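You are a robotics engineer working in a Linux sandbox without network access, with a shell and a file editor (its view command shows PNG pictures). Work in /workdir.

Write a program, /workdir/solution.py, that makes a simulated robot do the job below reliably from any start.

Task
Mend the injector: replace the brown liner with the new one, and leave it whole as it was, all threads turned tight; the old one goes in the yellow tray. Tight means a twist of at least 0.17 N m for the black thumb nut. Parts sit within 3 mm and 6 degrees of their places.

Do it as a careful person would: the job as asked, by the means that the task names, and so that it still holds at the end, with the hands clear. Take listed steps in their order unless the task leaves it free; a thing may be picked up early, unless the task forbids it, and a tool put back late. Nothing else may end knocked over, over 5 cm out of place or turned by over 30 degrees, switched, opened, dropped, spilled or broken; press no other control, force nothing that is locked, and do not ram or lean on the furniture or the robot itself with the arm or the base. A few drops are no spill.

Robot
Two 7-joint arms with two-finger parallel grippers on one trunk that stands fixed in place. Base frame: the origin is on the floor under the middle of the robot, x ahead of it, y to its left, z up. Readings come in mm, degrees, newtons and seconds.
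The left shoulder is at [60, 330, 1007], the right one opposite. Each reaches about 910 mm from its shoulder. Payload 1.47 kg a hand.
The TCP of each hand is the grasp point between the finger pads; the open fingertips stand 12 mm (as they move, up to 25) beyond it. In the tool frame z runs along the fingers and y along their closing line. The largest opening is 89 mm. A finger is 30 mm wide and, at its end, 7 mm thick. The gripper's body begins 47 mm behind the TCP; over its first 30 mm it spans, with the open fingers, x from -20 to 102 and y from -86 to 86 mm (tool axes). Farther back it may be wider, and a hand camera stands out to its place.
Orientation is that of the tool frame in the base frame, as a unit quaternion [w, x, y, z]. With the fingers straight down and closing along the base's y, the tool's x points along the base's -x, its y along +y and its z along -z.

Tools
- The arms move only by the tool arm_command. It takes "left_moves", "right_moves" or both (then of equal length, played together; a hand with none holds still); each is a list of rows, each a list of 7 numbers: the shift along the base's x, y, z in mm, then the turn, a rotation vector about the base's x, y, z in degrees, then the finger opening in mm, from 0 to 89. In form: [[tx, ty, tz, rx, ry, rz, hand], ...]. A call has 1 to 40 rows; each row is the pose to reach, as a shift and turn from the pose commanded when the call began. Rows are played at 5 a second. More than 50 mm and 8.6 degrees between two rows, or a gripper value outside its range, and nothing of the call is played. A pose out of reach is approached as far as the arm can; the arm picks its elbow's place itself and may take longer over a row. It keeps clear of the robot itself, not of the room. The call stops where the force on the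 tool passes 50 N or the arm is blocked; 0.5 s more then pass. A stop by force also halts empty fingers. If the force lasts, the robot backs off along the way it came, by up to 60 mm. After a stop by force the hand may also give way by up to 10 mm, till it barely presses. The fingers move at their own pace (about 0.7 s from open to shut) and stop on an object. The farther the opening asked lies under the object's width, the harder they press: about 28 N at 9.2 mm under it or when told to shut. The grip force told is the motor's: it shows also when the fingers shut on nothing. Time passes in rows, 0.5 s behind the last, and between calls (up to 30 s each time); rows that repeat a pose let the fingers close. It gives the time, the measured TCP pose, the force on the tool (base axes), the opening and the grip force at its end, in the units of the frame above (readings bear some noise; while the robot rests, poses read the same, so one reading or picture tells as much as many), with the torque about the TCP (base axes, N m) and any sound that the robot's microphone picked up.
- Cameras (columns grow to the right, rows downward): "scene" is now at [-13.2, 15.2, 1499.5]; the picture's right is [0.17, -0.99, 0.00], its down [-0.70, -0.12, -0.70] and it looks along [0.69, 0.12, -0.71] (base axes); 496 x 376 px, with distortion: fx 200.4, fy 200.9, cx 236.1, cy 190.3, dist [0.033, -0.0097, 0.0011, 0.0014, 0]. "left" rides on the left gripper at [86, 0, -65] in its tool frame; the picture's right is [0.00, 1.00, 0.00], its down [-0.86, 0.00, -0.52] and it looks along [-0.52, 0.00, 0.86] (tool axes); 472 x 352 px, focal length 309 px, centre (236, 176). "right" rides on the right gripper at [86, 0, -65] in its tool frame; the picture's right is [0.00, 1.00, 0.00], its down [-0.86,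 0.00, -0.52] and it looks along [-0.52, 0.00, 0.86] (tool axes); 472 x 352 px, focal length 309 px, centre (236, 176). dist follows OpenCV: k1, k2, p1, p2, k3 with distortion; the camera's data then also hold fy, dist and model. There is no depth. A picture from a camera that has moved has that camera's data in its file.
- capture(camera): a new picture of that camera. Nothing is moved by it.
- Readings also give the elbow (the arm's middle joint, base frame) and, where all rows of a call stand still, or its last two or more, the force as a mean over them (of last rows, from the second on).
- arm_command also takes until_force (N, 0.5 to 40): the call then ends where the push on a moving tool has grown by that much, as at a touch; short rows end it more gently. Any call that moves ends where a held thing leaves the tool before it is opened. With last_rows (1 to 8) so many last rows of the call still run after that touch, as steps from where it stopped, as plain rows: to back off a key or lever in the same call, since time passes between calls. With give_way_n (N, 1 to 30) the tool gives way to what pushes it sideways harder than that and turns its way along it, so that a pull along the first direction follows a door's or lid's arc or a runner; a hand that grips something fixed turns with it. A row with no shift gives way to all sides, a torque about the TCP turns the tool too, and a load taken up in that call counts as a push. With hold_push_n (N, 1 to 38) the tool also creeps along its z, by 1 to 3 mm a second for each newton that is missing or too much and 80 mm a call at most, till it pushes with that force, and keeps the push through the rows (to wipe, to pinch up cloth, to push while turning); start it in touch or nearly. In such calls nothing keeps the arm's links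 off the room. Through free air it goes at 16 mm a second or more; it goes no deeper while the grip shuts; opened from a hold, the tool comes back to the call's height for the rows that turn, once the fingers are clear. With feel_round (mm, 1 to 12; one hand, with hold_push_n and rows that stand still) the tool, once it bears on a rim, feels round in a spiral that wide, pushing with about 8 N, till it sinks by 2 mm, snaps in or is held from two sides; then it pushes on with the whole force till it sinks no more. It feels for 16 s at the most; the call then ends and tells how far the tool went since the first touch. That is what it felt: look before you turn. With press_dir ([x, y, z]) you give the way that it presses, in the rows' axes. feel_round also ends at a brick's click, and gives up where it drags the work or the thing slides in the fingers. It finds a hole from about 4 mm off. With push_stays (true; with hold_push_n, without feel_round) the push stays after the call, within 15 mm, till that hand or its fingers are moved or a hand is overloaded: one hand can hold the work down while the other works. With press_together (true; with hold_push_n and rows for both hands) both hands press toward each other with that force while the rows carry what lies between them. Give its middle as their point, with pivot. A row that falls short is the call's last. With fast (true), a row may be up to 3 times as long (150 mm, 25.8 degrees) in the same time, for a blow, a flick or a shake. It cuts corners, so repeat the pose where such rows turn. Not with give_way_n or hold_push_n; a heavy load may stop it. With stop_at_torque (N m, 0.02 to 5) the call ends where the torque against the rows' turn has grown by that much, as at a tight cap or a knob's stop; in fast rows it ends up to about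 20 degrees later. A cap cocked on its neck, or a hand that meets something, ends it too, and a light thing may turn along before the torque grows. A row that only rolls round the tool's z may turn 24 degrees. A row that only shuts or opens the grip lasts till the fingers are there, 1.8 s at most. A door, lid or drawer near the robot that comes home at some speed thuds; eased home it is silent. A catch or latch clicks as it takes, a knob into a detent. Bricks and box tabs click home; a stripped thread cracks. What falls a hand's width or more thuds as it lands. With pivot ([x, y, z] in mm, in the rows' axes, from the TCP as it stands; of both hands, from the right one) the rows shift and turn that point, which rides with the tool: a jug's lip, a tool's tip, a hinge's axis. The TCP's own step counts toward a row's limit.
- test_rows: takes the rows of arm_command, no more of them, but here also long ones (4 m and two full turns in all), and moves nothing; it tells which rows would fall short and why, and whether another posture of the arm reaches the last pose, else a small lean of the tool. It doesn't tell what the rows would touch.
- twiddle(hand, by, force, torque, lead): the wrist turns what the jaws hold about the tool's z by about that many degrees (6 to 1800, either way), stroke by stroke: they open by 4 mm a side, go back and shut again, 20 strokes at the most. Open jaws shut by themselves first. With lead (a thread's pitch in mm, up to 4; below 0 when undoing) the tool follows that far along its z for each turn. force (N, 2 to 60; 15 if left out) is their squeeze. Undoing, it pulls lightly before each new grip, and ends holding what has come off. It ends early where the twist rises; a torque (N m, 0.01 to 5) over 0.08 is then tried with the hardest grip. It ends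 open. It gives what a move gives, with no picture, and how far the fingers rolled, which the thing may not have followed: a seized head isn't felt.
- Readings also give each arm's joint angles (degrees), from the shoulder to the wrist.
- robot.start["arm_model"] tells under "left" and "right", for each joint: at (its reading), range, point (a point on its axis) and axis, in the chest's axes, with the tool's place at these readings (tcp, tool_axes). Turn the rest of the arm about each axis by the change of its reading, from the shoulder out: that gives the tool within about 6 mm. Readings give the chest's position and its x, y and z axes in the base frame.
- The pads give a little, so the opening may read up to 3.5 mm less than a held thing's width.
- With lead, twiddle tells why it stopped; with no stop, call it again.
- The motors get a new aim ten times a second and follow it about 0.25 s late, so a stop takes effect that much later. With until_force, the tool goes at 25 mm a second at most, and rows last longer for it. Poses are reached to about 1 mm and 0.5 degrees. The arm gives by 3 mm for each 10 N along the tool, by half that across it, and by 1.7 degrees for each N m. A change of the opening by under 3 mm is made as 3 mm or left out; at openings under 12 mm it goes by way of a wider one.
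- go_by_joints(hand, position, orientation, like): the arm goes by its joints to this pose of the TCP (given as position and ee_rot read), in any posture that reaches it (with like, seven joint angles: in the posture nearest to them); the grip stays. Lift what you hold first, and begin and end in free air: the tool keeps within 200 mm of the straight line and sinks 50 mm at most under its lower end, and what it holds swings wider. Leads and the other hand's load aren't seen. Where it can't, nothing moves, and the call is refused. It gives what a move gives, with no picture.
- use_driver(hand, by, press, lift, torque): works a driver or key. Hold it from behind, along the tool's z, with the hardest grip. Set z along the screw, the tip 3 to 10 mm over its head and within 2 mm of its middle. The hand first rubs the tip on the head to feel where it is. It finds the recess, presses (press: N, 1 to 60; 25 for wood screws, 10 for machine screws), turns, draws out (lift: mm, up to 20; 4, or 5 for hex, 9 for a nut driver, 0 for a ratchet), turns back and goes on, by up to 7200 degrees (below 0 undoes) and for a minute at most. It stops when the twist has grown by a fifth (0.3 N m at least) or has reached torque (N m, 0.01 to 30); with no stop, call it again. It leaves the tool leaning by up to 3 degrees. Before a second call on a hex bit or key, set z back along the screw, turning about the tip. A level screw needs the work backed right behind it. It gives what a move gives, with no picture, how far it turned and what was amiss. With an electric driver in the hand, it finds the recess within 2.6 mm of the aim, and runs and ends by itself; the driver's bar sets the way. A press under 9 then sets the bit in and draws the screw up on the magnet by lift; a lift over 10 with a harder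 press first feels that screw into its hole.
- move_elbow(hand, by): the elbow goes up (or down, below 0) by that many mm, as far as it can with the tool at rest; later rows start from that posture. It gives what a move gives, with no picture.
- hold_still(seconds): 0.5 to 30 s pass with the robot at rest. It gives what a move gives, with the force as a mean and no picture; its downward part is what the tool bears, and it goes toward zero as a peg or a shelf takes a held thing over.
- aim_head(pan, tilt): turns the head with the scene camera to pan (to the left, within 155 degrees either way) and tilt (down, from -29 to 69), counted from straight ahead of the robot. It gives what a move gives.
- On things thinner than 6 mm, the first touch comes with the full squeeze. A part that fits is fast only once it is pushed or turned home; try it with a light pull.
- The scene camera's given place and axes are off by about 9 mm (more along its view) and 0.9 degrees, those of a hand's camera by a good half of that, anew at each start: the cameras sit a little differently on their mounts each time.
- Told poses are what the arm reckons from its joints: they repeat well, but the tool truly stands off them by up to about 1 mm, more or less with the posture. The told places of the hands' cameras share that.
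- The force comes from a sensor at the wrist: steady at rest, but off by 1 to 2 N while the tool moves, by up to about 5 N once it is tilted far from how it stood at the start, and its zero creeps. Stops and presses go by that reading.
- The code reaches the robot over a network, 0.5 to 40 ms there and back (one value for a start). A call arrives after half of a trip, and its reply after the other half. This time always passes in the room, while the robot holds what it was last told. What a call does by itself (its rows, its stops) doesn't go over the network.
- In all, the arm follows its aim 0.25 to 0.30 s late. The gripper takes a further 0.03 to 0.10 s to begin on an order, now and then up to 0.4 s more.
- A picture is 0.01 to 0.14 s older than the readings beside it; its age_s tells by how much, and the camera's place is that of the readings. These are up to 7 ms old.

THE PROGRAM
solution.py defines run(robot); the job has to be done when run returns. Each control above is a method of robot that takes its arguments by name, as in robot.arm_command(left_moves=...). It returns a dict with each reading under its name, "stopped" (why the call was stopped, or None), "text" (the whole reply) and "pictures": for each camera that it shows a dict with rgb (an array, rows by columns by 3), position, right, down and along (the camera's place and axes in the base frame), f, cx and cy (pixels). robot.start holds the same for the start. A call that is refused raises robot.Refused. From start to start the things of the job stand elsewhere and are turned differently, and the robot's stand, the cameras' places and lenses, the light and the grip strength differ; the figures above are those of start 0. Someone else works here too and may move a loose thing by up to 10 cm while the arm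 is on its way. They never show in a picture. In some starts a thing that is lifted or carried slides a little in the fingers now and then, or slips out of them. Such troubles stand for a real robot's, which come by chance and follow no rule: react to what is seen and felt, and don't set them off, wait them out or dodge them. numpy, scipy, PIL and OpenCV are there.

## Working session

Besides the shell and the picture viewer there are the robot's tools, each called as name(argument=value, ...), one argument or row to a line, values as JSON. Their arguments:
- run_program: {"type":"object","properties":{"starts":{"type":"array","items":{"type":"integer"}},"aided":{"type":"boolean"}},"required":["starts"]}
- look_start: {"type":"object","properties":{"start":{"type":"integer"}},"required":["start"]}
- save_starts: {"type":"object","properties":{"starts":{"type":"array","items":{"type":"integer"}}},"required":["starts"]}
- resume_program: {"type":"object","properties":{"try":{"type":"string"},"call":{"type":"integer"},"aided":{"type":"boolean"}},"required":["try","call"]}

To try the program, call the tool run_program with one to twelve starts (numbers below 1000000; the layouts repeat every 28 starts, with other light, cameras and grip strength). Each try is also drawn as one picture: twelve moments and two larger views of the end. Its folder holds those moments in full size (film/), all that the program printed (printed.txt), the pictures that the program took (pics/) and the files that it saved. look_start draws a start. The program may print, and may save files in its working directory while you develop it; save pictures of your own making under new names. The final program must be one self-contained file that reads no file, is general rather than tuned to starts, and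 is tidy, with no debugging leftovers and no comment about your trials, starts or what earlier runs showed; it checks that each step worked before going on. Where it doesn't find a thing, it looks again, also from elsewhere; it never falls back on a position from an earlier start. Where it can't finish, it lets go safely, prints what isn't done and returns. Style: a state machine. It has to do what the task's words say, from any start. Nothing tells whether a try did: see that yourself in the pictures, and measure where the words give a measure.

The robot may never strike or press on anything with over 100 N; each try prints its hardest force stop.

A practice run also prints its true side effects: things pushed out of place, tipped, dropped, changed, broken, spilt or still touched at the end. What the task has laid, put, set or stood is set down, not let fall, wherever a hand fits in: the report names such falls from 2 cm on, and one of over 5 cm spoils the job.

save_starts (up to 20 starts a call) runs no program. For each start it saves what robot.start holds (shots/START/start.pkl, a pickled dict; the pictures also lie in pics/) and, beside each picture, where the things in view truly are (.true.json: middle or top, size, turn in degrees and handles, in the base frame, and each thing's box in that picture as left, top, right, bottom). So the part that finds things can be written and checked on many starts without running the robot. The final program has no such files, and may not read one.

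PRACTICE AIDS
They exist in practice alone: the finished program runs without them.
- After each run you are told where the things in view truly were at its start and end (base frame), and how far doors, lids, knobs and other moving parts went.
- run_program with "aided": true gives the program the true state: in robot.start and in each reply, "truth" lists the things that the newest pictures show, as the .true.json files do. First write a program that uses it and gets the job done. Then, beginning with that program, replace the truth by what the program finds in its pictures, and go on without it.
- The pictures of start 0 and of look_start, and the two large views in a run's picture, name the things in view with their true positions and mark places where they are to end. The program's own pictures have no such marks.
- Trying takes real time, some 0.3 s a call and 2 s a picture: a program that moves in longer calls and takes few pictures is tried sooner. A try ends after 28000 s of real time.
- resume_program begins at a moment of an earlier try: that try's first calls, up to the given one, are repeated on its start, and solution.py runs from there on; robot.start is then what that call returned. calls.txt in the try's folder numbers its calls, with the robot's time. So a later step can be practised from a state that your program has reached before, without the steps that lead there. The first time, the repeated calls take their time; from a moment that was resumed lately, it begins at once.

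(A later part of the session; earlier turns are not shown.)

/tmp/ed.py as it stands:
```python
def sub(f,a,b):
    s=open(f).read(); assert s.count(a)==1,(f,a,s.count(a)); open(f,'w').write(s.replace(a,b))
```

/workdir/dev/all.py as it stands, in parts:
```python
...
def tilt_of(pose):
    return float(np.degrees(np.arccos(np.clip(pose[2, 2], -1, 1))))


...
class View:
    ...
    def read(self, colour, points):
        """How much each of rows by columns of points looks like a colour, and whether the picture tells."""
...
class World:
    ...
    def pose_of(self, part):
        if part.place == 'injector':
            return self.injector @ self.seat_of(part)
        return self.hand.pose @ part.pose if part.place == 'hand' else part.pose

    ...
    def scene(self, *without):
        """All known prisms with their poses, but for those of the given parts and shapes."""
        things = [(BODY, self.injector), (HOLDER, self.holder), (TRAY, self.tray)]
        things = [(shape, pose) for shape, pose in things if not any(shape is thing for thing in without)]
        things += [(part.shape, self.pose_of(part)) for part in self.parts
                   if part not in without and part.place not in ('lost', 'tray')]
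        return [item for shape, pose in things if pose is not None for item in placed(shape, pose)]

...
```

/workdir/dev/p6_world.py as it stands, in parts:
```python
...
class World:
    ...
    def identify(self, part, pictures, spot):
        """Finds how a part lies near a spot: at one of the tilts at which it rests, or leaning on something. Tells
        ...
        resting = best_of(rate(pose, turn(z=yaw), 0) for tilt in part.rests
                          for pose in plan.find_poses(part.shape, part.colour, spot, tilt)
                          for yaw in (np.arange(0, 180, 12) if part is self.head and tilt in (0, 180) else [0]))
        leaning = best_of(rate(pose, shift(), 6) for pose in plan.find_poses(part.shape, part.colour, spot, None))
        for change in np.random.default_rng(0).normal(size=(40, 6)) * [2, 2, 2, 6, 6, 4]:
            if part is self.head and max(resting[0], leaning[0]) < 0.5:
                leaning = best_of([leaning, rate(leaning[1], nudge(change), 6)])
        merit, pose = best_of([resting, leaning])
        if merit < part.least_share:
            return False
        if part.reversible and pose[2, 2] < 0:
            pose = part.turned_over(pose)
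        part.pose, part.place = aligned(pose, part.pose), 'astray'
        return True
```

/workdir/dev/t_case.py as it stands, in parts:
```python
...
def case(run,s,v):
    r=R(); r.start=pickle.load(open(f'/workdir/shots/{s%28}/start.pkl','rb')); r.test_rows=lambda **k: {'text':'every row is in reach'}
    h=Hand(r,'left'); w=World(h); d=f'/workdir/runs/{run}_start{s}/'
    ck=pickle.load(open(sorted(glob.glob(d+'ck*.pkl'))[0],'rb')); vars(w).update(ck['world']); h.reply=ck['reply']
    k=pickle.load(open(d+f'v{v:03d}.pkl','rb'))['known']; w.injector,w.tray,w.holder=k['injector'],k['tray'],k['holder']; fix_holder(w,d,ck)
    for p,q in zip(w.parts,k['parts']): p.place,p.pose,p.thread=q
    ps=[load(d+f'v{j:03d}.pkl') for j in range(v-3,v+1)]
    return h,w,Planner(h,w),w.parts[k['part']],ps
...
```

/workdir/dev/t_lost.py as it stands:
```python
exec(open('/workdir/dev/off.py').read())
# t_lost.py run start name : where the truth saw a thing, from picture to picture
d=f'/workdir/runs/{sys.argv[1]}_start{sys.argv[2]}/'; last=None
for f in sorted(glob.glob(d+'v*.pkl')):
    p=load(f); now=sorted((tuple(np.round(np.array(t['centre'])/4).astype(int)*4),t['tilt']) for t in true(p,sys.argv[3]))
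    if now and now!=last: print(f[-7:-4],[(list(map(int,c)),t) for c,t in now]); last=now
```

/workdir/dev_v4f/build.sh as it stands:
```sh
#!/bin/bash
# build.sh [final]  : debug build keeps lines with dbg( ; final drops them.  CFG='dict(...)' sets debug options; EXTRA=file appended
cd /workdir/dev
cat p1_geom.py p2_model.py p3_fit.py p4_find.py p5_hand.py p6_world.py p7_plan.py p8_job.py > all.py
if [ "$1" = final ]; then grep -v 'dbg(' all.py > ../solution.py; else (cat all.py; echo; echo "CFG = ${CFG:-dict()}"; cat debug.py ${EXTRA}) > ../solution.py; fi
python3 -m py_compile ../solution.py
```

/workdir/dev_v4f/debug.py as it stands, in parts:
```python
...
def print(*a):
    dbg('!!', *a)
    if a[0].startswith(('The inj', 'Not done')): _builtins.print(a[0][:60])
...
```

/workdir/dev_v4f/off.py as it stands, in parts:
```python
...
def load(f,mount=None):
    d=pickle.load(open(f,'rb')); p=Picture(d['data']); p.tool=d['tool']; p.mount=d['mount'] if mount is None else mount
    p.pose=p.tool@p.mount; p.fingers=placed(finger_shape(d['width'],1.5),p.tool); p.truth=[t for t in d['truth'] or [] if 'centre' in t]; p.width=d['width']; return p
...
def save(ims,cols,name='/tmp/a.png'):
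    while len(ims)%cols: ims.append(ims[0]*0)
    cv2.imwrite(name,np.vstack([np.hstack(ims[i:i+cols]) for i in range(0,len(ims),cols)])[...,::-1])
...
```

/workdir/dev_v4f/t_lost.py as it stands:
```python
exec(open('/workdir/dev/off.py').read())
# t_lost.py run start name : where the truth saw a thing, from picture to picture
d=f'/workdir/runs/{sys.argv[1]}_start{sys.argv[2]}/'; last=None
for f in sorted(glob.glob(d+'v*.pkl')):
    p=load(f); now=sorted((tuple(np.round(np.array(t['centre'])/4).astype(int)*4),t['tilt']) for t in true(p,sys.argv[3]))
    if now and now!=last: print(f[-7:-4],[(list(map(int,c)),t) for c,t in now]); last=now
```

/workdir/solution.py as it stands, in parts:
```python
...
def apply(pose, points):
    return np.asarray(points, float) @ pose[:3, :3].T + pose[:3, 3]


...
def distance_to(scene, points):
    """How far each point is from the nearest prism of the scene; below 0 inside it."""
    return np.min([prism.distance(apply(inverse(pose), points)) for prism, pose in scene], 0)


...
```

```bash
cd /workdir/dev; grep -B12 "found the second thumb nut astray \[694" ../runs/043_start23/log.txt | grep "fit\|speck" | cut -c1-100; python3 - <<'E'
exec(open('/workdir/dev/off.py').read())
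ims=[]
for run,s,v in (('043',10,84),('036',6,61),('043',0,58)):
    ims.append(load(f'/workdir/runs/{run}_start{s}/v{v:03d}.pkl').rgb.astype('u1'))
for run,s,pt in (('043',10,(748,50)),('036',6,(780,-48)),('043',0,(714,18))):
    ck=pickle.load(open(sorted(glob.glob(f'/workdir/runs/{run}_start{s}/ck*.pkl'))[0],'rb'))['world']
    im=np.dstack([(ck['room']>0)*200]*3).astype('u1'); im[int((ck['back']-330)/2)]=(255,0,0); cv2.circle(im,(int((pt[1]+480)/2),int((pt[0]-330)/2)),4,(0,0,255),-1)
    ims.append(np.pad(im[::-1,::-1][:,54:526],((0,352-im.shape[0]),(0,0),(0,0))))
save(ims,3)
E
```

```text
[542 1006s v157] fit 49.0 0.0 -3.71 0.5
[542 1006s v157] fit 90.0 0.0 -3.3 0.5
[542 1006s v157] fit 90.0 0.0 0.17 0.52
[542 1006s v157] fit 180.0 0.0 -5.36 0.67
[542 1006s v157] fit 90.92 0.0 -0.82 0.83
[542 1006s v157] fit 38.51 0.0 -0.11 0.83
```

View /tmp/a.png

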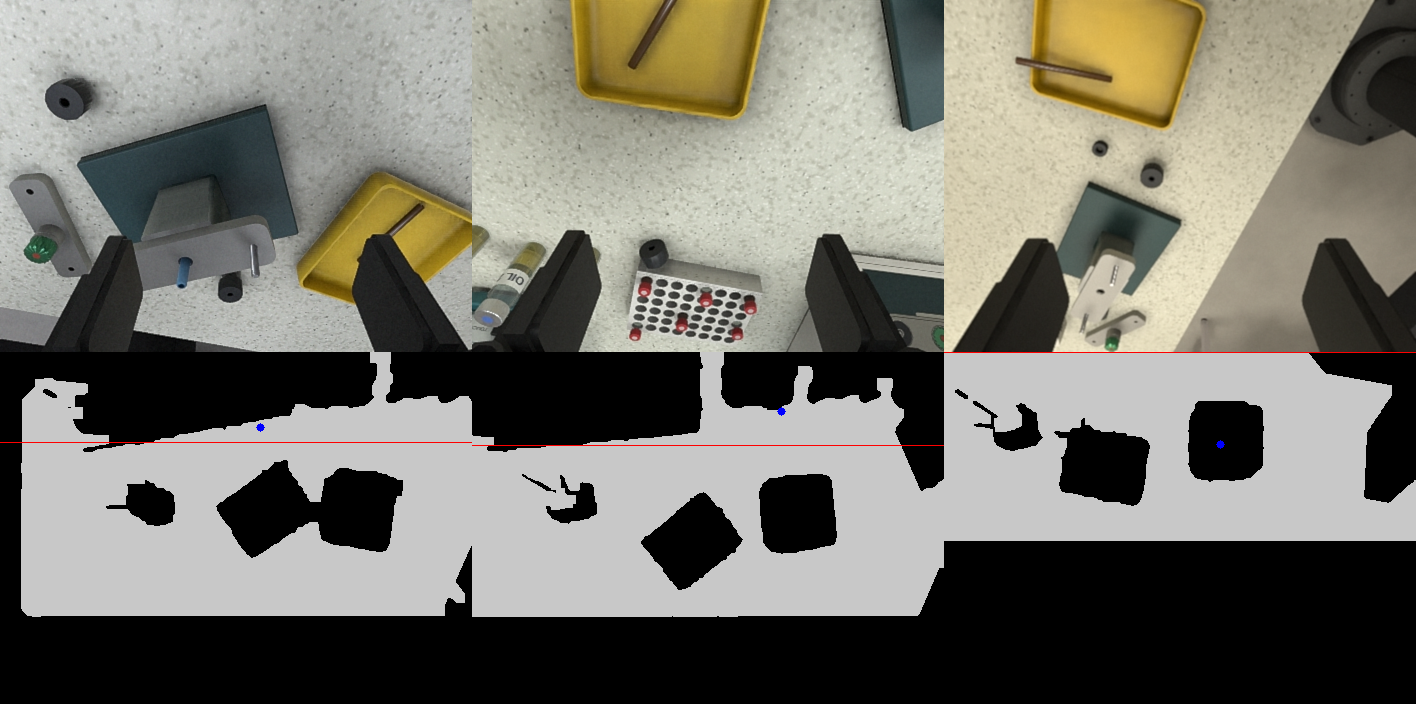

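```bash
cd /workdir/dev; awk '/^\[3[0-2][0-9] /' ../runs/043_start0/log.txt | grep -v "choice\|test\|the brown liner lost" | cut -c1-110 | head -16; OMP_NUM_THREADS=1 python3 t_case.py 043:0:63 2>&1 | grep -v "^choice\|^the \|^test\|^speck" | cut -c1-330; grep -B14 "found the second thumb nut astray \[694" ../runs/043_start23/log.txt | head -5 | cut -c1-120
```

```text
[300 624s v55] == discard the brown liner
[302 625s v55] DROP the brown liner 15
[304 631s v55] !! discard: it slipped out of the fingers
[304 631s v55] == recover the brown liner
[305 632s v55] == search the brown liner
[314 642s v59] the injector [-0.1  0.9  0. ] 0.26 0.98 413
[314 642s v59] the injector [-0.1  0.9  0. ] 0.27 0.98 413
[314 642s v59] the injector [ -2.7 -13.9   0. ] -89.78 0.51 216
[314 642s v59] the tray [ 2.4 -1.   0. ] -0.16 0.91 517
[314 642s v59] the tray [ 2.4 -1.   0. ] -0.16 0.91 518
[314 642s v59] the tray [ -7.4 -11.4   0. ] 89.94 0.53 304
[314 642s v59] again rod 0.19 [636. 230. 750.]
[314 642s v59] speck [748.  46. 763.] 0.85 -0.08
[322 653s v63] area 292.5
[322 653s v63] speck [738.  46. 770.] 0.8 -0.1
[322 653s v63] fit 0.0 0.16 1.17 0.39
043:0:63 the brown liner true [749.0, 46.0, 769.0] 108 ident True [749.81  45.65 769.1 ] 72 reach 712 back 898
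   (array([721.79,  45.1 , 782.68]), np.float64(181.13037112190563), -45.0, -45.0, False)
   [((-60, 'yellow/finger@0'), 3), ((0, 'reach'), 3), ((15, 'reach'), 3), ((30, 'reach'), 3), ((-45, ''), 2), ((-30, ''), 2), ((-15, ''), 2), ((-60, ''), 1), ((-45, 'yellow/finger@0'), 1), ((-30, 'yellow/finger@0'), 1), ((-15, 'yellow/finger@0'), 1), ((-15, 'reach'), 1)]
    -45>-45 ok
[542 1006s v157] the second thumb nut lost [-1.1  0.4 -0.  -0.  -0.   0.1] 0.01 1
[542 1006s v157] fit 49.0 0.0 -0.16 0.82
[542 1006s v157] the second thumb nut lost [-1.3 -0.5  0.1  0.  -0.  -0.3] 0.06 6
[542 1006s v157] fit 49.0 0.0 -3.71 0.5
[542 1006s v157] the second thumb nut lost [-0.6 -1.5  0.4 -0.  -0.  -0.4] 0.09 4
```

```bash
cd /workdir/dev; awk '/^\[32[2-9] |^\[33[0-9] /' ../runs/043_start0/log.txt | grep -v "the brown liner lost" | cut -c1-200 | head -14; grep " v157\] fit\| v157\] speck" ../runs/043_start23/log.txt | head -4 | cut -c1-100;  grep " v15[3-7]\] the inj\| v15[3-7]\] the first" ../runs/043_start23/log.txt | cut -c1-120
```

```text
[322 653s v63] area 292.5
[322 653s v63] speck [738.  46. 770.] 0.8 -0.1
[322 653s v63] fit 0.0 0.16 1.17 0.39
[322 653s v63] fit 90.0 0.38 -1.88 0.66
[322 653s v63] fit 108.21 0.96 -0.11 0.86
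[323 653s v63] test [721.8  45.1 782.7] 24.42 -45.0 every row is in reach
[323 653s v63] choice [721.8  45.1 782.7] 181.13 -45.0 -45.0 False
[323 653s v63] == take the brown liner
[325 659s v63] test [721.8  45.1 782.7] 24.42 -45.0 every row is in reach
[325 659s v63] choice [721.8  45.1 782.7] 181.13 -45.0 -45.0 False
[329 672s v63] held [33.6 -0.  41.5] 6.5 -45.0 True
[330 674s v63] == discard the brown liner
[331 674s v63] test [702.3  23.1 792.2] -0.0 -15.0 every row is in reach
[331 674s v63] choice [702.3  23.1 792.2] 154.46 -15.0
[542 1006s v157] fit 0.0 0.94 -0.29 0.5
[542 1006s v157] fit 49.0 0.0 -0.16 0.82
[542 1006s v157] fit 49.0 0.0 -3.71 0.5
[542 1006s v157] fit 90.0 0.0 -3.3 0.5
[534 990s v153] the injector [0.3 1.  0. ] 0.25 0.95 897
```

```bash
cd /workdir/dev; awk '/^\[33[1-9] |^\[34[0-5] /' ../runs/043_start0/log.txt | cut -c1-130 | head -12; sed -n '/^32[5-9] /p;/^33[0-9] /p;/^34[0-3] /p' ../runs/043_start0/trace.txt | cut -c1-175; python3 t_lost.py 043 0 "brown liner" | tail -6; cat ../runs/043_start0/printed.txt | tail -3
```

```text
[331 674s v63] test [702.3  23.1 792.2] -0.0 -15.0 every row is in reach
[331 674s v63] choice [702.3  23.1 792.2] 154.46 -15.0
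[334 678s v64] the tray [0.2 0.5 0. ] 0.35 0.99 140
[335 678s v64] test [702.5  23.6 792.2] -0.0 -15.0 every row is in reach
[335 678s v64] choice [702.5  23.6 792.2] 154.51 -15.0
[336 678s v65] the tray [ 0.1 -0.2  0. ] 0.42 0.99 141
[339 689s v65] short 6.33
[345 696s v66] the tray [ 0.4 -0.1  0. ] -0.61 0.98 173
[345 696s v66] area 612.86
[345 696s v66] == take the new liner
326 662.8 arm 16x[  25.6  -21.6   -0.3   44.   -28.3 -104.6   20.4] -> [721.8, 45.9, 901.6] w20.5 g0 F[0.1, 0.6, 0.3] T[-0.02, 0.04, -0.06] J[61, 42, -41, 100, 3, 7, 35] 
327 667.7 arm 22x[  -0.    -0.8 -104.9    0.     0.     0.    20.4] until_force=4.0 -> [721.6, 44.8, 797.0] w20.5 g0 F[-0.3, 0.2, 0.4] T[-0.01, 0.03, -0.02] J[57, 54, -37, 99,
328 670.9 arm 13x[  0.2   0.3 -14.3   0.    0.    0.   20.4] until_force=3.0 -> [721.4, 45.0, 782.8] w20.5 g0 F[-0.3, 0.0, 0.4] T[0.02, 0.01, 0.0] J[57, 56, -37, 98, 6, -4, 39
329 672.2 arm 3x[0. 0. 0. 0. 0. 0. 0.] -> [721.4, 45.1, 782.8] w6.5 g27 F[-0.2, 0.1, 0.7] T[-0.01, 0.06, -0.02] J[57, 56, -37, 98, 6, -4, 39] 
330 673.8 arm 5x[0. 0. 8. 0. 0. 0. 0.] until_force=6.0 -> [721.9, 45.5, 790.6] w6.5 g27 F[-0.2, 0.2, 0.5] T[-0.02, 0.04, -0.04] J[57, 55, -37, 99, 6, -3, 38] 
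332 676.1 arm 5x[  0.    0.  111.4  -0.2  -0.   -0.    0. ] -> [722.0, 45.1, 902.4] w6.5 g27 F[-0.2, 0.2, 0.6] T[0.0, 0.03, -0.03] J[61, 42, -42, 100, 3, 7, 35] 
333 678.0 arm 7x[-19.7 -22.   -0.4   6.2  29.6 -25.9   0. ] -> [701.7, 23.1, 901.7] w6.5 g28 F[-0.3, 0.0, 0.6] T[0.02, -0.03, -0.01] J[32, 41, -10, 74, 8, 50, -4] 
334 capture left v064
336 capture left v065
337 683.4 arm 20x[  0.8   0.5 -93.5   0.    0.    0.    0. ] until_force=4.0 -> [703.0, 23.7, 808.0] w6.5 g27 F[0.1, -0.1, 0.0] T[0.03, 0.03, 0.0] J[32, 48, -8, 78, 9, 39, -5]
338 687.7 arm 21x[ -0.5  -0.1 -23.8   0.    0.    0.    0. ] until_force=3.0 -> [702.9, 23.4, 790.3] w6.5 g27 F[-0.5, -0.1, 1.1] T[0.04, -0.05, 0.0] J[31, 50, -8, 79, 9, 37, -
339 689.0 arm 7x[-0.4  0.2 -6.1  0.   0.   0.   0. ] until_force=3.0 -> [702.5, 23.4, 790.5] w6.5 g27 F[-0.3, 0.1, 1.0] T[0.0, -0.05, -0.01] J[31, 50, -8, 79, 9, 37, -5] stopp
340 689.9 arm 2x[0.  0.  2.5 0.  0.  0.  0. ] -> [702.6, 23.4, 792.5] w6.5 g27 F[-0.1, -0.1, 0.3] T[0.02, 0.0, -0.01] J[31, 49, -8, 79, 9, 37, -5] 
341 691.1 arm 2x[ 0.   0.   0.   0.   0.   0.  20.4] -> [702.6, 23.4, 792.5] w20.0 g0 F[0.1, 0.0, 0.1] T[0.02, 0.02, -0.01] J[32, 49, -8, 79, 9, 37, -5] 
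342 692.8 arm 6x[ 0.   0.  25.   0.   0.   0.  20.4] until_force=4.0 -> [702.1, 23.6, 818.3] w20.0 g0 F[-0.1, -0.2, -0.2] T[0.05, -0.01, -0.01] J[32, 47, -8, 78, 9, 40, -4] 
343 694.2 arm 4x[ 0.   0.  83.7 -0.1  0.  -0.  20.4] -> [702.6, 23.6, 902.6] w20.0 g0 F[-0.1, -0.2, 0.3] T[0.03, 0.0, 0.0] J[32, 41, -9, 74, 7, 50, -3] 
054 [([672, 248, 804], 0)]
056 [([748, 48, 768], 108)]
064 [([720, 16, 876], 78)]
066 [([720, 16, 756], 90)]
The injector is mended.
```

```bash
cd /workdir/dev; python3 - <<'E'
exec(open('/tmp/ed.py').read())
sub('p6_world.py',"""        if merit < part.least_share:
            return False
""","""        if merit < part.least_share or distance_to(ground, apply(pose, part.middle)) < -5:
            return False
""")
E
OMP_NUM_THREADS=1 python3 - <<'E'
exec(open('/workdir/dev/t_case.py').read().split("if __name__=='__main__':\n  for a")[0])
for run,s,v,spot in (('043',23,157,(694,162,846)),('043',0,63,(748,46,763)),('036',22,78,(628,70,764)),('036',0,70,(660,182,771)),('036',0,21,(580,293,763)),('043',0,44,(649,383,761))):
    h,w,pl,part,ps=case(run,s,v); print(run,s,part.name,w.identify(part,ps,np.array(spot,float)),apply(part.pose,part.middle))
E
./build.sh final; python3 /tmp/lint.py; cp ../solution.py ../final_v5.py; grep -c "dbg\|pickle\|truth" ../solution.py; diff ../final_v4.py ../final_v5.py | grep '^>' | cut -c1-130
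```

```text
043 23 the second thumb nut True [694.43 162.76 852.95]
043 0 the brown liner True [749.81  45.65 769.1 ]
036 22 the seal ring True [629.12  70.61 766.95]
036 0 the first thumb nut True [660.82 182.36 771.41]
036 0 the head True [580.36 293.47 763.21]
043 0 the second thumb nut True [649.55 383.45 761.85]
unused defs []
unread attrs set()
1840 lines; >120: 0 >130: 0 max 120
triple blanks []
no doc ['__init__', '__init__', '__init__', '__init__', '__init__', '__init__', '__init__', 'rate']
0
>     table['black', 'teal'] = np.array([-1.5, 1.0, 1.0])
> HOVER, LOOKOUT, LEEWAY = BENCH + 152.0, BENCH + 240.0, 14.0
>         self.sag = max(span[1] - floor, LEEWAY)     # how far it may slide down in the fingers
>         points, spare = corners_of(finger_shape(20)), LEEWAY
>             spare = 40 if held is self.head and not held.square else held.sag
>         return max(HOVER, top + hang + spare)
>         if merit < part.least_share or distance_to(ground, apply(pose, part.middle)) < -5:
>         """Lifts the held part with a light pull. One that is caught is given up, so that nothing is forced."""
>             self.hand.holding = False
>         if not 0 < short < 9 + part.sag:
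>             self.line_up(part, part.sag, attempt == 0)
>         sigmas, fits = [0.7, 0.5, 3, 0, 0, 3 * (part is world.head)], []
>         for sag in np.arange(0, part.sag, 3.0):
>             start = shift(z=-sag) @ world.pose_of(part)
>             frame = shift(*apply(start, np.mean(part.span) * UP)) @ turn(z=hand.yaw)
>             pose, share = world.sight_part(part, [picture], start, sigmas, (8, 5, 3, 2), frame)
>             fits.append((share - 0.15 * bool(sag), pose))
>         merit, pose = best_of(fits)
>         if merit > part.least_share + 0.1:
```

```bash
cd /workdir/dev; OMP_NUM_THREADS=1 python3 - <<'E'
exec(open('/workdir/dev/t_case.py').read().split("if __name__=='__main__':\n  for a")[0])
def dbg(*a):
    if a[0]=='fit': print('fit',np.round(a[1:],2))
h,w,pl,part,ps=case('043',23,157); print([(q.name[4:9],q.place,q.thread,w.pose_of(q)[:3,3].round(1)) for q in w.parts[:3]])
print({(t['name'],tuple(t['centre'])) for p in ps for t in p.truth if 'nut' in t['name']})
print(w.identify(part,ps,np.array((694,162,846.))),apply(part.pose,part.middle),tilt_of(part.pose),distance_to(w.scene(part),apply(part.pose,part.middle)))
E
grep "== " ../runs/043_start23/log.txt | sed -n '/take the first thumb nut/,$p' | head -12 | cut -c1-70
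```

```text
[('first', 'injector', 'snug', array([694.3, 163. , 836. ])), ('secon', 'lost', 'off', array([649.1,  85. , 876.8])), ('head', 'injector', None, array([671.5, 124.2, 826. ]))]
{('black thumb nut', (231.0, 703.0, 13.0)), ('black thumb nut', (694.0, 163.0, 846.0))}
fit [ 0.    0.   -0.44  0.58]
fit [49.    0.   -4.82  0.5 ]
fit [49.    0.   -4.93  0.5 ]
fit [90.    0.   -2.97  0.5 ]
fit [90.   0.  -4.3  0.5]
fit [180.     0.9   -0.19   0.5 ]
fit [174.46   0.84  -0.5    0.5 ]
fit [179.25   0.87  -0.23   0.5 ]
True [694.43 162.76 852.95] 179.99999879258172 -3.0527115351521843
[296 567s v57] == take the first thumb nut
[306 587s v59] == fit the first thumb nut
[318 602s v61] == screw the first thumb nut
[344 682s v63] == take the second thumb nut
[353 702s v65] == fit the second thumb nut
[356 708s v65] == recover the second thumb nut
[357 710s v65] == search the second thumb nut
[542 1006s v157] == take the second thumb nut
[549 1025s v157] == recover the second thumb nut
[551 1027s v157] == search the second thumb nut
[732 1321s v245] == give_up the second thumb nut
[734 1329s v245] == report None
```

```bash
cd /workdir/dev; python3 - <<'E'
exec(open('/tmp/ed.py').read())
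sub('p6_world.py',"distance_to(ground, apply(pose, part.middle)) < -5:","distance_to(ground, apply(pose, part.core.mean(0))) < -5:")
E
OMP_NUM_THREADS=1 python3 - <<'E'
exec(open('/workdir/dev/t_case.py').read().split("if __name__=='__main__':\n  for a")[0])
for run,s,v,spot in (('043',23,157,(694,162,846)),('043',0,63,(748,46,763)),('036',22,78,(628,70,764)),('036',0,70,(660,182,771)),('036',0,21,(580,293,763)),('043',0,44,(649,383,761))):
    h,w,pl,part,ps=case(run,s,v); print(run,s,part.name,w.identify(part,ps,np.array(spot,float)))
E
./build.sh final; python3 /tmp/lint.py; cp ../solution.py ../final_v5.py; grep -c "dbg\|pickle\|truth" ../solution.py
```

```text
043 23 the second thumb nut False
043 0 the brown liner True
036 22 the seal ring True
036 0 the first thumb nut True
036 0 the head True
043 0 the second thumb nut True
unused defs []
unread attrs set()
1840 lines; >120: 0 >130: 0 max 120
triple blanks []
no doc ['__init__', '__init__', '__init__', '__init__', '__init__', '__init__', '__init__', 'rate']
0
```

run_program(
  starts=[138,139,140,141,142,143,144,145,146,147,148,149],
  aided=false,
)

```text
start 138: the program ran to its end; ended at 743 s after 377 calls; force stops 0; side effects: none; picture: runs/044_start138/film.png
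truly, at the start (base frame, mm): injector body middle [636.0, 210.0, 799.0], turned -47.0 degrees; new liner middle [627.0, 372.0, 793.0], turned -99.0 degrees; injector head middle [636.0, 210.0, 844.0], turned -47.0 degrees; black thumb nut middle [606.0, 243.0, 846.0], turned -47.0 degrees; black thumb nut middle [666.0, 177.0, 846.0], turned -47.0 degrees; split scrap top [577.0, -82.0, 754.0], turned -93.0 degrees; yellow tray middle [577.0, -82.0, 762.0], turned -93.0 degrees; liner holder middle [627.0, 372.0, 767.0], turned -99.0 degrees; headspace cap middle [855.0, -110.0, 821.0], turned -90.0 degrees
truly, at the end (base frame, mm): injector body middle [636.0, 209.0, 799.0], turned -48.0 degrees; injector head middle [635.0, 209.0, 844.0], turned -48.0 degrees; black thumb nut middle [605.0, 243.0, 846.0], turned 101.0 degrees; black thumb nut middle [666.0, 176.0, 846.0], turned 163.0 degrees; brown liner middle [590.0, -84.0, 757.0], turned 81.0 degrees; split scrap top [577.0, -83.0, 754.0], turned -93.0 degrees; liner holder middle [627.0, 372.0, 767.0], turned -99.0 degrees
The injector is mended.

start 139: the program ran to its end; ended at 739 s after 368 calls; force stops 0; side effects: none; picture: runs/044_start139/film.png
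truly, at the start (base frame, mm): injector body middle [718.0, 211.0, 799.0], turned -102.0 degrees; new liner middle [709.0, 359.0, 793.0], turned -81.0 degrees; injector head middle [718.0, 211.0, 844.0], turned -102.0 degrees; black thumb nut middle [727.0, 255.0, 846.0], turned -102.0 degrees; black thumb nut middle [708.0, 167.0, 846.0], turned -102.0 degrees; split scrap top [679.0, -38.0, 754.0], turned -58.0 degrees; liner holder middle [709.0, 359.0, 767.0], turned -81.0 degrees
truly, at the end (base frame, mm): injector body middle [718.0, 211.0, 799.0], turned -101.0 degrees; injector head middle [718.0, 211.0, 844.0], turned -101.0 degrees; black thumb nut middle [727.0, 256.0, 846.0], turned -116.0 degrees; black thumb nut middle [709.0, 167.0, 846.0], turned 105.0 degrees; brown liner middle [692.0, -38.0, 757.0], turned -61.0 degrees; split scrap top [679.0, -38.0, 754.0], turned -58.0 degrees; liner holder middle [709.0, 359.0, 767.0], turned -81.0 degrees
The injector is mended.

start 140: the program ran to its end; ended at 770 s after 383 calls; force stops 0; side effects: none; picture: runs/044_start140/film.png
truly, at the start (base frame, mm): injector body middle [670.0, 250.0, 799.0], turned -100.0 degrees; new liner middle [742.0, 424.0, 793.0], turned -76.0 degrees; injector head middle [670.0, 250.0, 844.0], turned -100.0 degrees; black thumb nut middle [678.0, 294.0, 846.0], turned -100.0 degrees; black thumb nut middle [662.0, 206.0, 846.0], turned -100.0 degrees; split scrap top [714.0, 18.0, 754.0], turned -89.0 degrees; yellow tray middle [714.0, 18.0, 762.0], turned -89.0 degrees
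truly, at the end (base frame, mm): injector body middle [670.0, 250.0, 799.0], turned -101.0 degrees; injector head middle [670.0, 251.0, 844.0], turned -101.0 degrees; black thumb nut middle [678.0, 295.0, 846.0], turned -43.0 degrees; black thumb nut middle [662.0, 206.0, 846.0], turned 18.0 degrees; brown liner middle [728.0, 15.0, 757.0], turned -85.0 degrees; split scrap top [714.0, 18.0, 754.0], turned -89.0 degrees
The injector is mended.

start 141: the program ran to its end; ended at 777 s after 391 calls; force stops 0; side effects: none; picture: runs/044_start141/film.png
truly, at the start (base frame, mm): injector body middle [589.0, 226.0, 799.0], turned -63.0 degrees; new liner middle [634.0, 410.0, 793.0], turned -107.0 degrees; injector head middle [589.0, 226.0, 844.0], turned -63.0 degrees; black thumb nut middle [569.0, 266.0, 846.0], turned -63.0 degrees; black thumb nut middle [610.0, 186.0, 846.0], turned -63.0 degrees; split scrap top [609.0, -14.0, 754.0], turned -54.0 degrees; yellow tray middle [609.0, -14.0, 762.0], turned -54.0 degrees; liner holder middle [634.0, 410.0, 767.0], turned -107.0 degrees
truly, at the end (base frame, mm): injector body middle [588.0, 227.0, 799.0], turned -64.0 degrees; injector head middle [588.0, 226.0, 844.0], turned -64.0 degrees; black thumb nut middle [569.0, 267.0, 846.0], turned -38.0 degrees; black thumb nut middle [608.0, 186.0, 846.0], turned 50.0 degrees; brown liner middle [621.0, -6.0, 757.0], turned 117.0 degrees; split scrap top [609.0, -14.0, 754.0], turned -54.0 degrees; liner holder middle [633.0, 410.0, 767.0], turned -107.0 degrees
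The injector is mended.

start 142: the program ran to its end; ended at 753 s after 374 calls; force stops 0; side effects: none; picture: runs/044_start142/film.png
truly, at the start (base frame, mm): injector body middle [733.0, 204.0, 799.0], turned -91.0 degrees; new liner middle [681.0, 358.0, 793.0], turned -94.0 degrees; injector head middle [733.0, 204.0, 844.0], turned -91.0 degrees; black thumb nut middle [733.0, 249.0, 846.0], turned -91.0 degrees; black thumb nut middle [732.0, 159.0, 846.0], turned -91.0 degrees; split scrap top [645.0, -85.0, 754.0], turned -84.0 degrees; yellow tray middle [645.0, -85.0, 762.0], turned -84.0 degrees
truly, at the end (base frame, mm): injector body middle [733.0, 205.0, 799.0], turned -91.0 degrees; injector head middle [733.0, 205.0, 844.0], turned -91.0 degrees; black thumb nut middle [734.0, 250.0, 846.0], turned -154.0 degrees; black thumb nut middle [732.0, 160.0, 846.0], turned 102.0 degrees; brown liner middle [658.0, -84.0, 757.0], turned 100.0 degrees; split scrap top [646.0, -85.0, 754.0], turned -84.0 degrees; liner holder middle [681.0, 358.0, 767.0], turned -94.0 degrees
The injector is mended.

start 143: the program ran to its end; ended at 764 s after 390 calls; force stops 0; side effects: none; picture: runs/044_start143/film.png
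truly, at the start (base frame, mm): injector body middle [567.0, 80.0, 799.0], turned -83.0 degrees; new liner middle [683.0, 311.0, 793.0], turned -95.0 degrees; injector head middle [567.0, 80.0, 844.0], turned -83.0 degrees; black thumb nut middle [561.0, 125.0, 846.0], turned -83.0 degrees; black thumb nut middle [572.0, 36.0, 846.0], turned -83.0 degrees; split scrap top [643.0, -135.0, 754.0], turned -94.0 degrees; yellow tray middle [643.0, -135.0, 762.0], turned -94.0 degrees
truly, at the end (base frame, mm): injector body middle [565.0, 81.0, 799.0], turned -84.0 degrees; injector head middle [565.0, 81.0, 844.0], turned -84.0 degrees; black thumb nut middle [560.0, 126.0, 846.0], turned 6.0 degrees; black thumb nut middle [569.0, 36.0, 846.0], turned 25.0 degrees; brown liner middle [656.0, -134.0, 757.0], turned 80.0 degrees; split scrap top [643.0, -135.0, 754.0], turned -94.0 degrees; liner holder middle [683.0, 311.0, 767.0], turned -95.0 degrees
The injector is mended.

start 144: the program ran to its end; ended at 816 s after 416 calls; force stops 0; side effects: none; picture: runs/044_start144/film.png
truly, at the start (base frame, mm): injector body middle [606.0, 79.0, 799.0], turned -62.0 degrees; new liner middle [614.0, 277.0, 793.0], turned -95.0 degrees; injector head middle [606.0, 79.0, 844.0], turned -62.0 degrees; black thumb nut middle [585.0, 119.0, 846.0], turned -62.0 degrees; black thumb nut middle [627.0, 39.0, 846.0], turned -62.0 degrees; split scrap top [629.0, -180.0, 754.0], turned -112.0 degrees; liner holder middle [614.0, 277.0, 767.0], turned -95.0 degrees; yellow tray middle [629.0, -180.0, 762.0], turned -112.0 degrees
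truly, at the end (base frame, mm): injector body middle [606.0, 79.0, 799.0], turned -62.0 degrees; injector head middle [606.0, 79.0, 844.0], turned -62.0 degrees; black thumb nut middle [584.0, 119.0, 846.0], turned 9.0 degrees; black thumb nut middle [627.0, 39.0, 846.0], turned -167.0 degrees; split scrap top [629.0, -180.0, 754.0], turned -112.0 degrees; liner holder middle [614.0, 277.0, 767.0], turned -95.0 degrees
take: the fingers shut to 6.0 mm instead of 15.7
The injector is mended.

start 145: the program ran to its end; ended at 740 s after 367 calls; force stops 0; side effects: none; picture: runs/044_start145/film.png
truly, at the start (base frame, mm): injector body middle [549.0, 16.0, 799.0], turned -120.0 degrees; new liner middle [631.0, 223.0, 793.0], turned -82.0 degrees; injector head middle [549.0, 16.0, 844.0], turned -120.0 degrees; black thumb nut middle [571.0, 55.0, 846.0], turned -120.0 degrees; black thumb nut middle [526.0, -23.0, 846.0], turned -120.0 degrees; split scrap top [642.0, -209.0, 754.0], turned -83.0 degrees; yellow tray middle [642.0, -209.0, 762.0], turned -83.0 degrees; liner holder middle [631.0, 223.0, 767.0], turned -82.0 degrees
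truly, at the end (base frame, mm): injector body middle [548.0, 15.0, 799.0], turned -121.0 degrees; injector head middle [548.0, 15.0, 844.0], turned -121.0 degrees; black thumb nut middle [571.0, 54.0, 846.0], turned -61.0 degrees; black thumb nut middle [525.0, -23.0, 846.0], turned -19.0 degrees; split scrap top [642.0, -209.0, 754.0], turned -83.0 degrees; liner holder middle [631.0, 223.0, 767.0], turned -82.0 degrees
The injector is mended.

start 146: the program ran to its end; ended at 746 s after 373 calls; force stops 0; side effects: none; picture: runs/044_start146/film.png
truly, at the start (base frame, mm): injector body middle [520.0, 132.0, 799.0], turned -51.0 degrees; new liner middle [598.0, 370.0, 793.0], turned -81.0 degrees; injector head middle [520.0, 132.0, 844.0], turned -51.0 degrees; black thumb nut middle [492.0, 166.0, 846.0], turned -51.0 degrees; black thumb nut middle [549.0, 97.0, 846.0], turned -51.0 degrees; split scrap top [571.0, -70.0, 754.0], turned -85.0 degrees; yellow tray middle [571.0, -70.0, 762.0], turned -85.0 degrees; liner holder middle [598.0, 370.0, 767.0], turned -81.0 degrees
truly, at the end (base frame, mm): injector body middle [520.0, 132.0, 799.0], turned -51.0 degrees; injector head middle [520.0, 131.0, 844.0], turned -51.0 degrees; black thumb nut middle [491.0, 167.0, 846.0], turned 24.0 degrees; black thumb nut middle [549.0, 97.0, 846.0], turned -176.0 degrees; brown liner middle [584.0, -74.0, 757.0], turned -80.0 degrees; split scrap top [572.0, -70.0, 754.0], turned -85.0 degrees; liner holder middle [598.0, 370.0, 767.0], turned -81.0 degrees
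The injector is mended.

start 147: the program ran to its end; ended at 804 s after 408 calls; force stops 0; side effects: none; picture: runs/044_start147/film.png
truly, at the start (base frame, mm): injector body middle [573.0, 80.0, 799.0], turned -35.0 degrees; new liner middle [618.0, 262.0, 793.0], turned -97.0 degrees; injector head middle [573.0, 80.0, 844.0], turned -35.0 degrees; black thumb nut middle [536.0, 106.0, 846.0], turned -35.0 degrees; black thumb nut middle [610.0, 54.0, 846.0], turned -35.0 degrees; split scrap top [640.0, -175.0, 754.0], turned -77.0 degrees; yellow tray middle [640.0, -175.0, 762.0], turned -77.0 degrees; liner holder middle [618.0, 262.0, 767.0], turned -97.0 degrees
truly, at the end (base frame, mm): injector body middle [573.0, 80.0, 799.0], turned -36.0 degrees; injector head middle [573.0, 80.0, 844.0], turned -36.0 degrees; black thumb nut middle [536.0, 106.0, 846.0], turned 7.0 degrees; black thumb nut middle [609.0, 53.0, 846.0], turned 43.0 degrees; brown liner middle [655.0, -177.0, 757.0], turned -69.0 degrees; split scrap top [640.0, -175.0, 754.0], turned -77.0 degrees; liner holder middle [618.0, 262.0, 767.0], turned -97.0 degrees
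take: the fingers shut to 14.4 mm instead of 24.4
The injector is mended.

start 148: the program ran to its end; ended at 808 s after 408 calls; force stops 0; side effects: none; picture: runs/044_start148/film.png
truly, at the start (base frame, mm): injector body middle [549.0, 195.0, 799.0], turned -63.0 degrees; new liner middle [640.0, 364.0, 793.0], turned -101.0 degrees; injector head middle [549.0, 195.0, 844.0], turned -63.0 degrees; black thumb nut middle [529.0, 235.0, 846.0], turned -63.0 degrees; black thumb nut middle [569.0, 155.0, 846.0], turned -63.0 degrees; split scrap top [614.0, -70.0, 754.0], turned -100.0 degrees; yellow tray middle [614.0, -70.0, 762.0], turned -100.0 degrees; liner holder middle [640.0, 364.0, 767.0], turned -101.0 degrees
truly, at the end (base frame, mm): injector body middle [549.0, 196.0, 799.0], turned -64.0 degrees; injector head middle [549.0, 195.0, 844.0], turned -64.0 degrees; black thumb nut middle [529.0, 236.0, 846.0], turned 18.0 degrees; black thumb nut middle [569.0, 155.0, 846.0], turned 4.0 degrees; split scrap top [614.0, -71.0, 754.0], turned -100.0 degrees; liner holder middle [640.0, 364.0, 767.0], turned -101.0 degrees
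take: the fingers shut to 14.0 mm instead of 24.4
The injector is mended.

start 149: the program ran to its end; ended at 754 s after 382 calls; force stops 0; side effects: none; picture: runs/044_start149/film.png
truly, at the start (base frame, mm): injector body middle [576.0, 119.0, 799.0], turned -69.0 degrees; new liner middle [670.0, 362.0, 793.0], turned -82.0 degrees; injector head middle [576.0, 119.0, 844.0], turned -69.0 degrees; black thumb nut middle [560.0, 161.0, 846.0], turned -69.0 degrees; black thumb nut middle [592.0, 77.0, 846.0], turned -69.0 degrees; split scrap top [626.0, -100.0, 754.0], turned -82.0 degrees; liner holder middle [670.0, 362.0, 767.0], turned -82.0 degrees; yellow tray middle [626.0, -100.0, 762.0], turned -82.0 degrees
truly, at the end (base frame, mm): injector body middle [575.0, 119.0, 799.0], turned -69.0 degrees; injector head middle [575.0, 118.0, 844.0], turned -69.0 degrees; black thumb nut middle [559.0, 161.0, 846.0], turned 20.0 degrees; black thumb nut middle [591.0, 77.0, 846.0], turned 124.0 degrees; brown liner middle [637.0, -93.0, 757.0], turned 96.0 degrees; split scrap top [627.0, -100.0, 754.0], turned -82.0 degrees; liner holder middle [670.0, 362.0, 767.0], turned -82.0 degrees
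The injector is mended.
```

```bash
cd /workdir; cmp solution.py final_v5.py && echo same; wc solution.py; cd /workdir/dev; python3 t_ends2.py 044 138 139 140 141 142 143 144 145 146 147 148 149; ls -la /tmp/a.png
```

```text
same
 1839 11287 94617 solution.py
-rw-r--r-- 1 agent agent 1958398 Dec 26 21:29 /tmp/a.png
```

View /tmp/a.png

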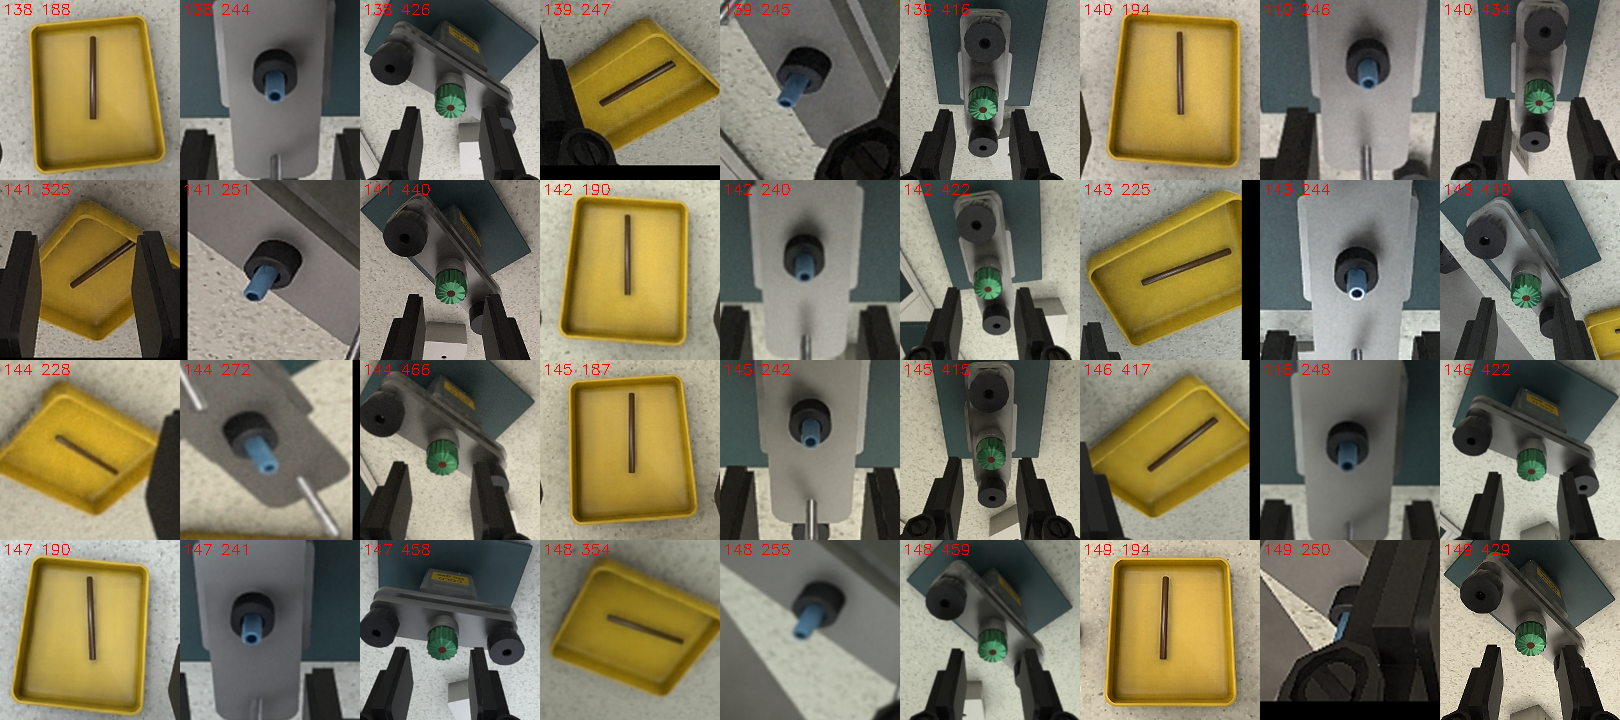

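```bash
cd /workdir; cat dev/t_ends2.py; cat /tmp/m.py; ls; ls -d */044* 2>/dev/null | head -20
```

```text
# t_ends2.py RUN starts... : last view of the tray, last view of the blue liner on the injector (with the ring), last view of the injector
import sys,glob,json,cv2,numpy as np
def proj(j,p):
    d=np.array(p,float)-j['position']; z=d@j['along']
    return j['cx']+j['f']*(d@j['right'])/z, j['cy']+j['f']*(d@j['down'])/z, z
def crop(f,j,p,half,tag):
    u,v,z=proj(j,p); r=half*j['f']/z
    im=cv2.warpAffine(cv2.imread(f),np.array([[90/r,0,90-u*90/r],[0,90/r,90-v*90/r]]),(180,180),flags=cv2.INTER_CUBIC)
    cv2.putText(im,f'{tag} {f[-12:-9]}',(2,14),0,.5,(0,0,255),1); return im
rows=[]
for s in sys.argv[2:]:
    fs=sorted(glob.glob(f'/workdir/runs/{sys.argv[1]}_start{s}/pics/*_left.png')); js=[json.load(open(f[:-3]+'json')) for f in fs]
    ts=[t for g in glob.glob(f'/workdir/shots/{int(s)%28}/**/*.true.json',recursive=True) for t in (lambda d:d if isinstance(d,list) else d['things'])(json.load(open(g)))]
    inj=next(t['centre'] for t in ts if t['name']=='injector body'); tray=next(t.get('centre') or t.get('top') for t in ts if t['name'] in('yellow tray','split scrap'))
    inj=[inj[0],inj[1],838]; tray=[tray[0],tray[1],757]
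    def ok(j,p,m): u,v,z=proj(j,p); return z>30 and m<u<472-m and m<v<352-m
    def share(f,j,p,half,test): im=crop(f,j,p,half,'')[20:].astype(float); return test(im[...,2],im[...,1],im[...,0]).mean()
    yellow=[(share(f,j,tray,45,lambda r,g,b:(r>1.5*b)&(g>1.3*b)),k) for k,(f,j) in enumerate(zip(fs,js)) if k>14 and ok(j,tray,70)]
    k=[k for a,k in yellow if a>0.85*max(yellow)[0]][-1]
    blue=[k for k,(f,j) in enumerate(zip(fs,js)) if k>14 and ok(j,inj,30) and share(f,j,inj,12,lambda r,g,b:(b>1.35*r)&(b>1.1*g)&(b>60))>0.012]
    ims=[crop(fs[k],js[k],tray,85,s)]+[crop(fs[b],js[b],inj,32,s) for b in blue[-1:]]+[crop(fs[-1],js[-1],inj,70,s)]
    rows.append(np.hstack(ims+[ims[0]*0]*(3-len(ims))))
while len(rows)%3: rows.append(rows[0]*0)
cv2.imwrite('/tmp/a.png',np.vstack([np.hstack(rows[i:i+3]) for i in range(0,len(rows),3)]))
import sys,glob,cv2,numpy as np
# m.py RUN cols scale start:from:count ...
run,cols,sc=sys.argv[1],int(sys.argv[2]),float(sys.argv[3]); ims=[]
for a in sys.argv[4:]:
    s,f0,n=map(int,a.split(':'))
    fs=[f for f in sorted(glob.glob(f'/workdir/runs/{run}_start{s}/pics/*_left.png')) if int(f[-12:-9])>=f0][:n]
    for f in fs:
        im=cv2.resize(cv2.imread(f),None,fx=sc,fy=sc,interpolation=cv2.INTER_AREA); cv2.putText(im,f'{s} {f[-12:-9]}',(2,14),0,.5,(0,0,255),1); ims.append(im)
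while len(ims)%cols: ims.append(ims[0]*0)
cv2.imwrite('/tmp/a.png',np.vstack([np.hstack(ims[i:i+cols]) for i in range(0,len(ims),cols)]))
__pycache__
dev
dev_v1
dev_v2
dev_v3
dev_v3f
dev_v4f
final_v1.py
final_v2.py
final_v3.py
final_v4.py
final_v5.py
pics
runs
shots
solution.py
start0
tmp
runs/044_start138
runs/044_start139
runs/044_start140
runs/044_start141
runs/044_start142
runs/044_start143
runs/044_start144
runs/044_start145
runs/044_start146
runs/044_start147
runs/044_start148
runs/044_start149
```

```bash
cd /workdir/runs; for s in 144 147 148 149; do echo "=== $s"; cat 044_start$s/printed.txt | head -60; ls 044_start$s/pics/*_left.png | sed 's/.*\///; s/_left.png//' | tr '\n' ' '; echo; done
```

```text
=== 144
take: the fingers shut to 6.0 mm instead of 15.7
The injector is mended.
000 005 007 009 012 014 016 019 021 023 026 028 032 082 127 145 161 172 175 185 188 190 204 212 216 218 228 230 232 234 236 238 240 242 246 248 258 267 270 272 281 291 294 296 305 315 318 342 345 347 358 367 370 394 396 429 431 462 464 466 
=== 147
take: the fingers shut to 14.4 mm instead of 24.4
The injector is mended.
000 005 007 009 012 014 016 019 021 023 025 028 032 086 133 149 166 177 180 190 193 196 205 216 219 222 231 241 244 246 255 264 267 269 279 288 290 315 317 319 331 334 336 338 340 342 344 346 349 351 361 370 372 396 398 430 432 454 456 458 
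=== 148
take: the fingers shut to 14.0 mm instead of 24.4
The injector is mended.
000 005 007 009 012 015 017 019 022 024 026 029 033 091 135 151 167 182 185 195 202 204 214 225 228 230 240 250 253 255 263 271 280 283 286 296 306 309 333 335 337 348 350 352 354 356 358 361 363 366 368 378 388 391 415 417 437 440 455 457 459 
=== 149
The injector is mended.
000 005 007 009 012 014 016 019 021 023 025 028 032 086 132 151 167 180 183 194 197 199 210 221 224 227 236 245 248 250 259 271 274 276 285 295 298 322 324 327 336 345 349 373 375 393 395 425 427 429 
```

```bash
cd /workdir; python3 /tmp/m.py 044 4 0.8 149:225:12; cp /tmp/a.png /tmp/b149.png
```

```text
(no output)
```

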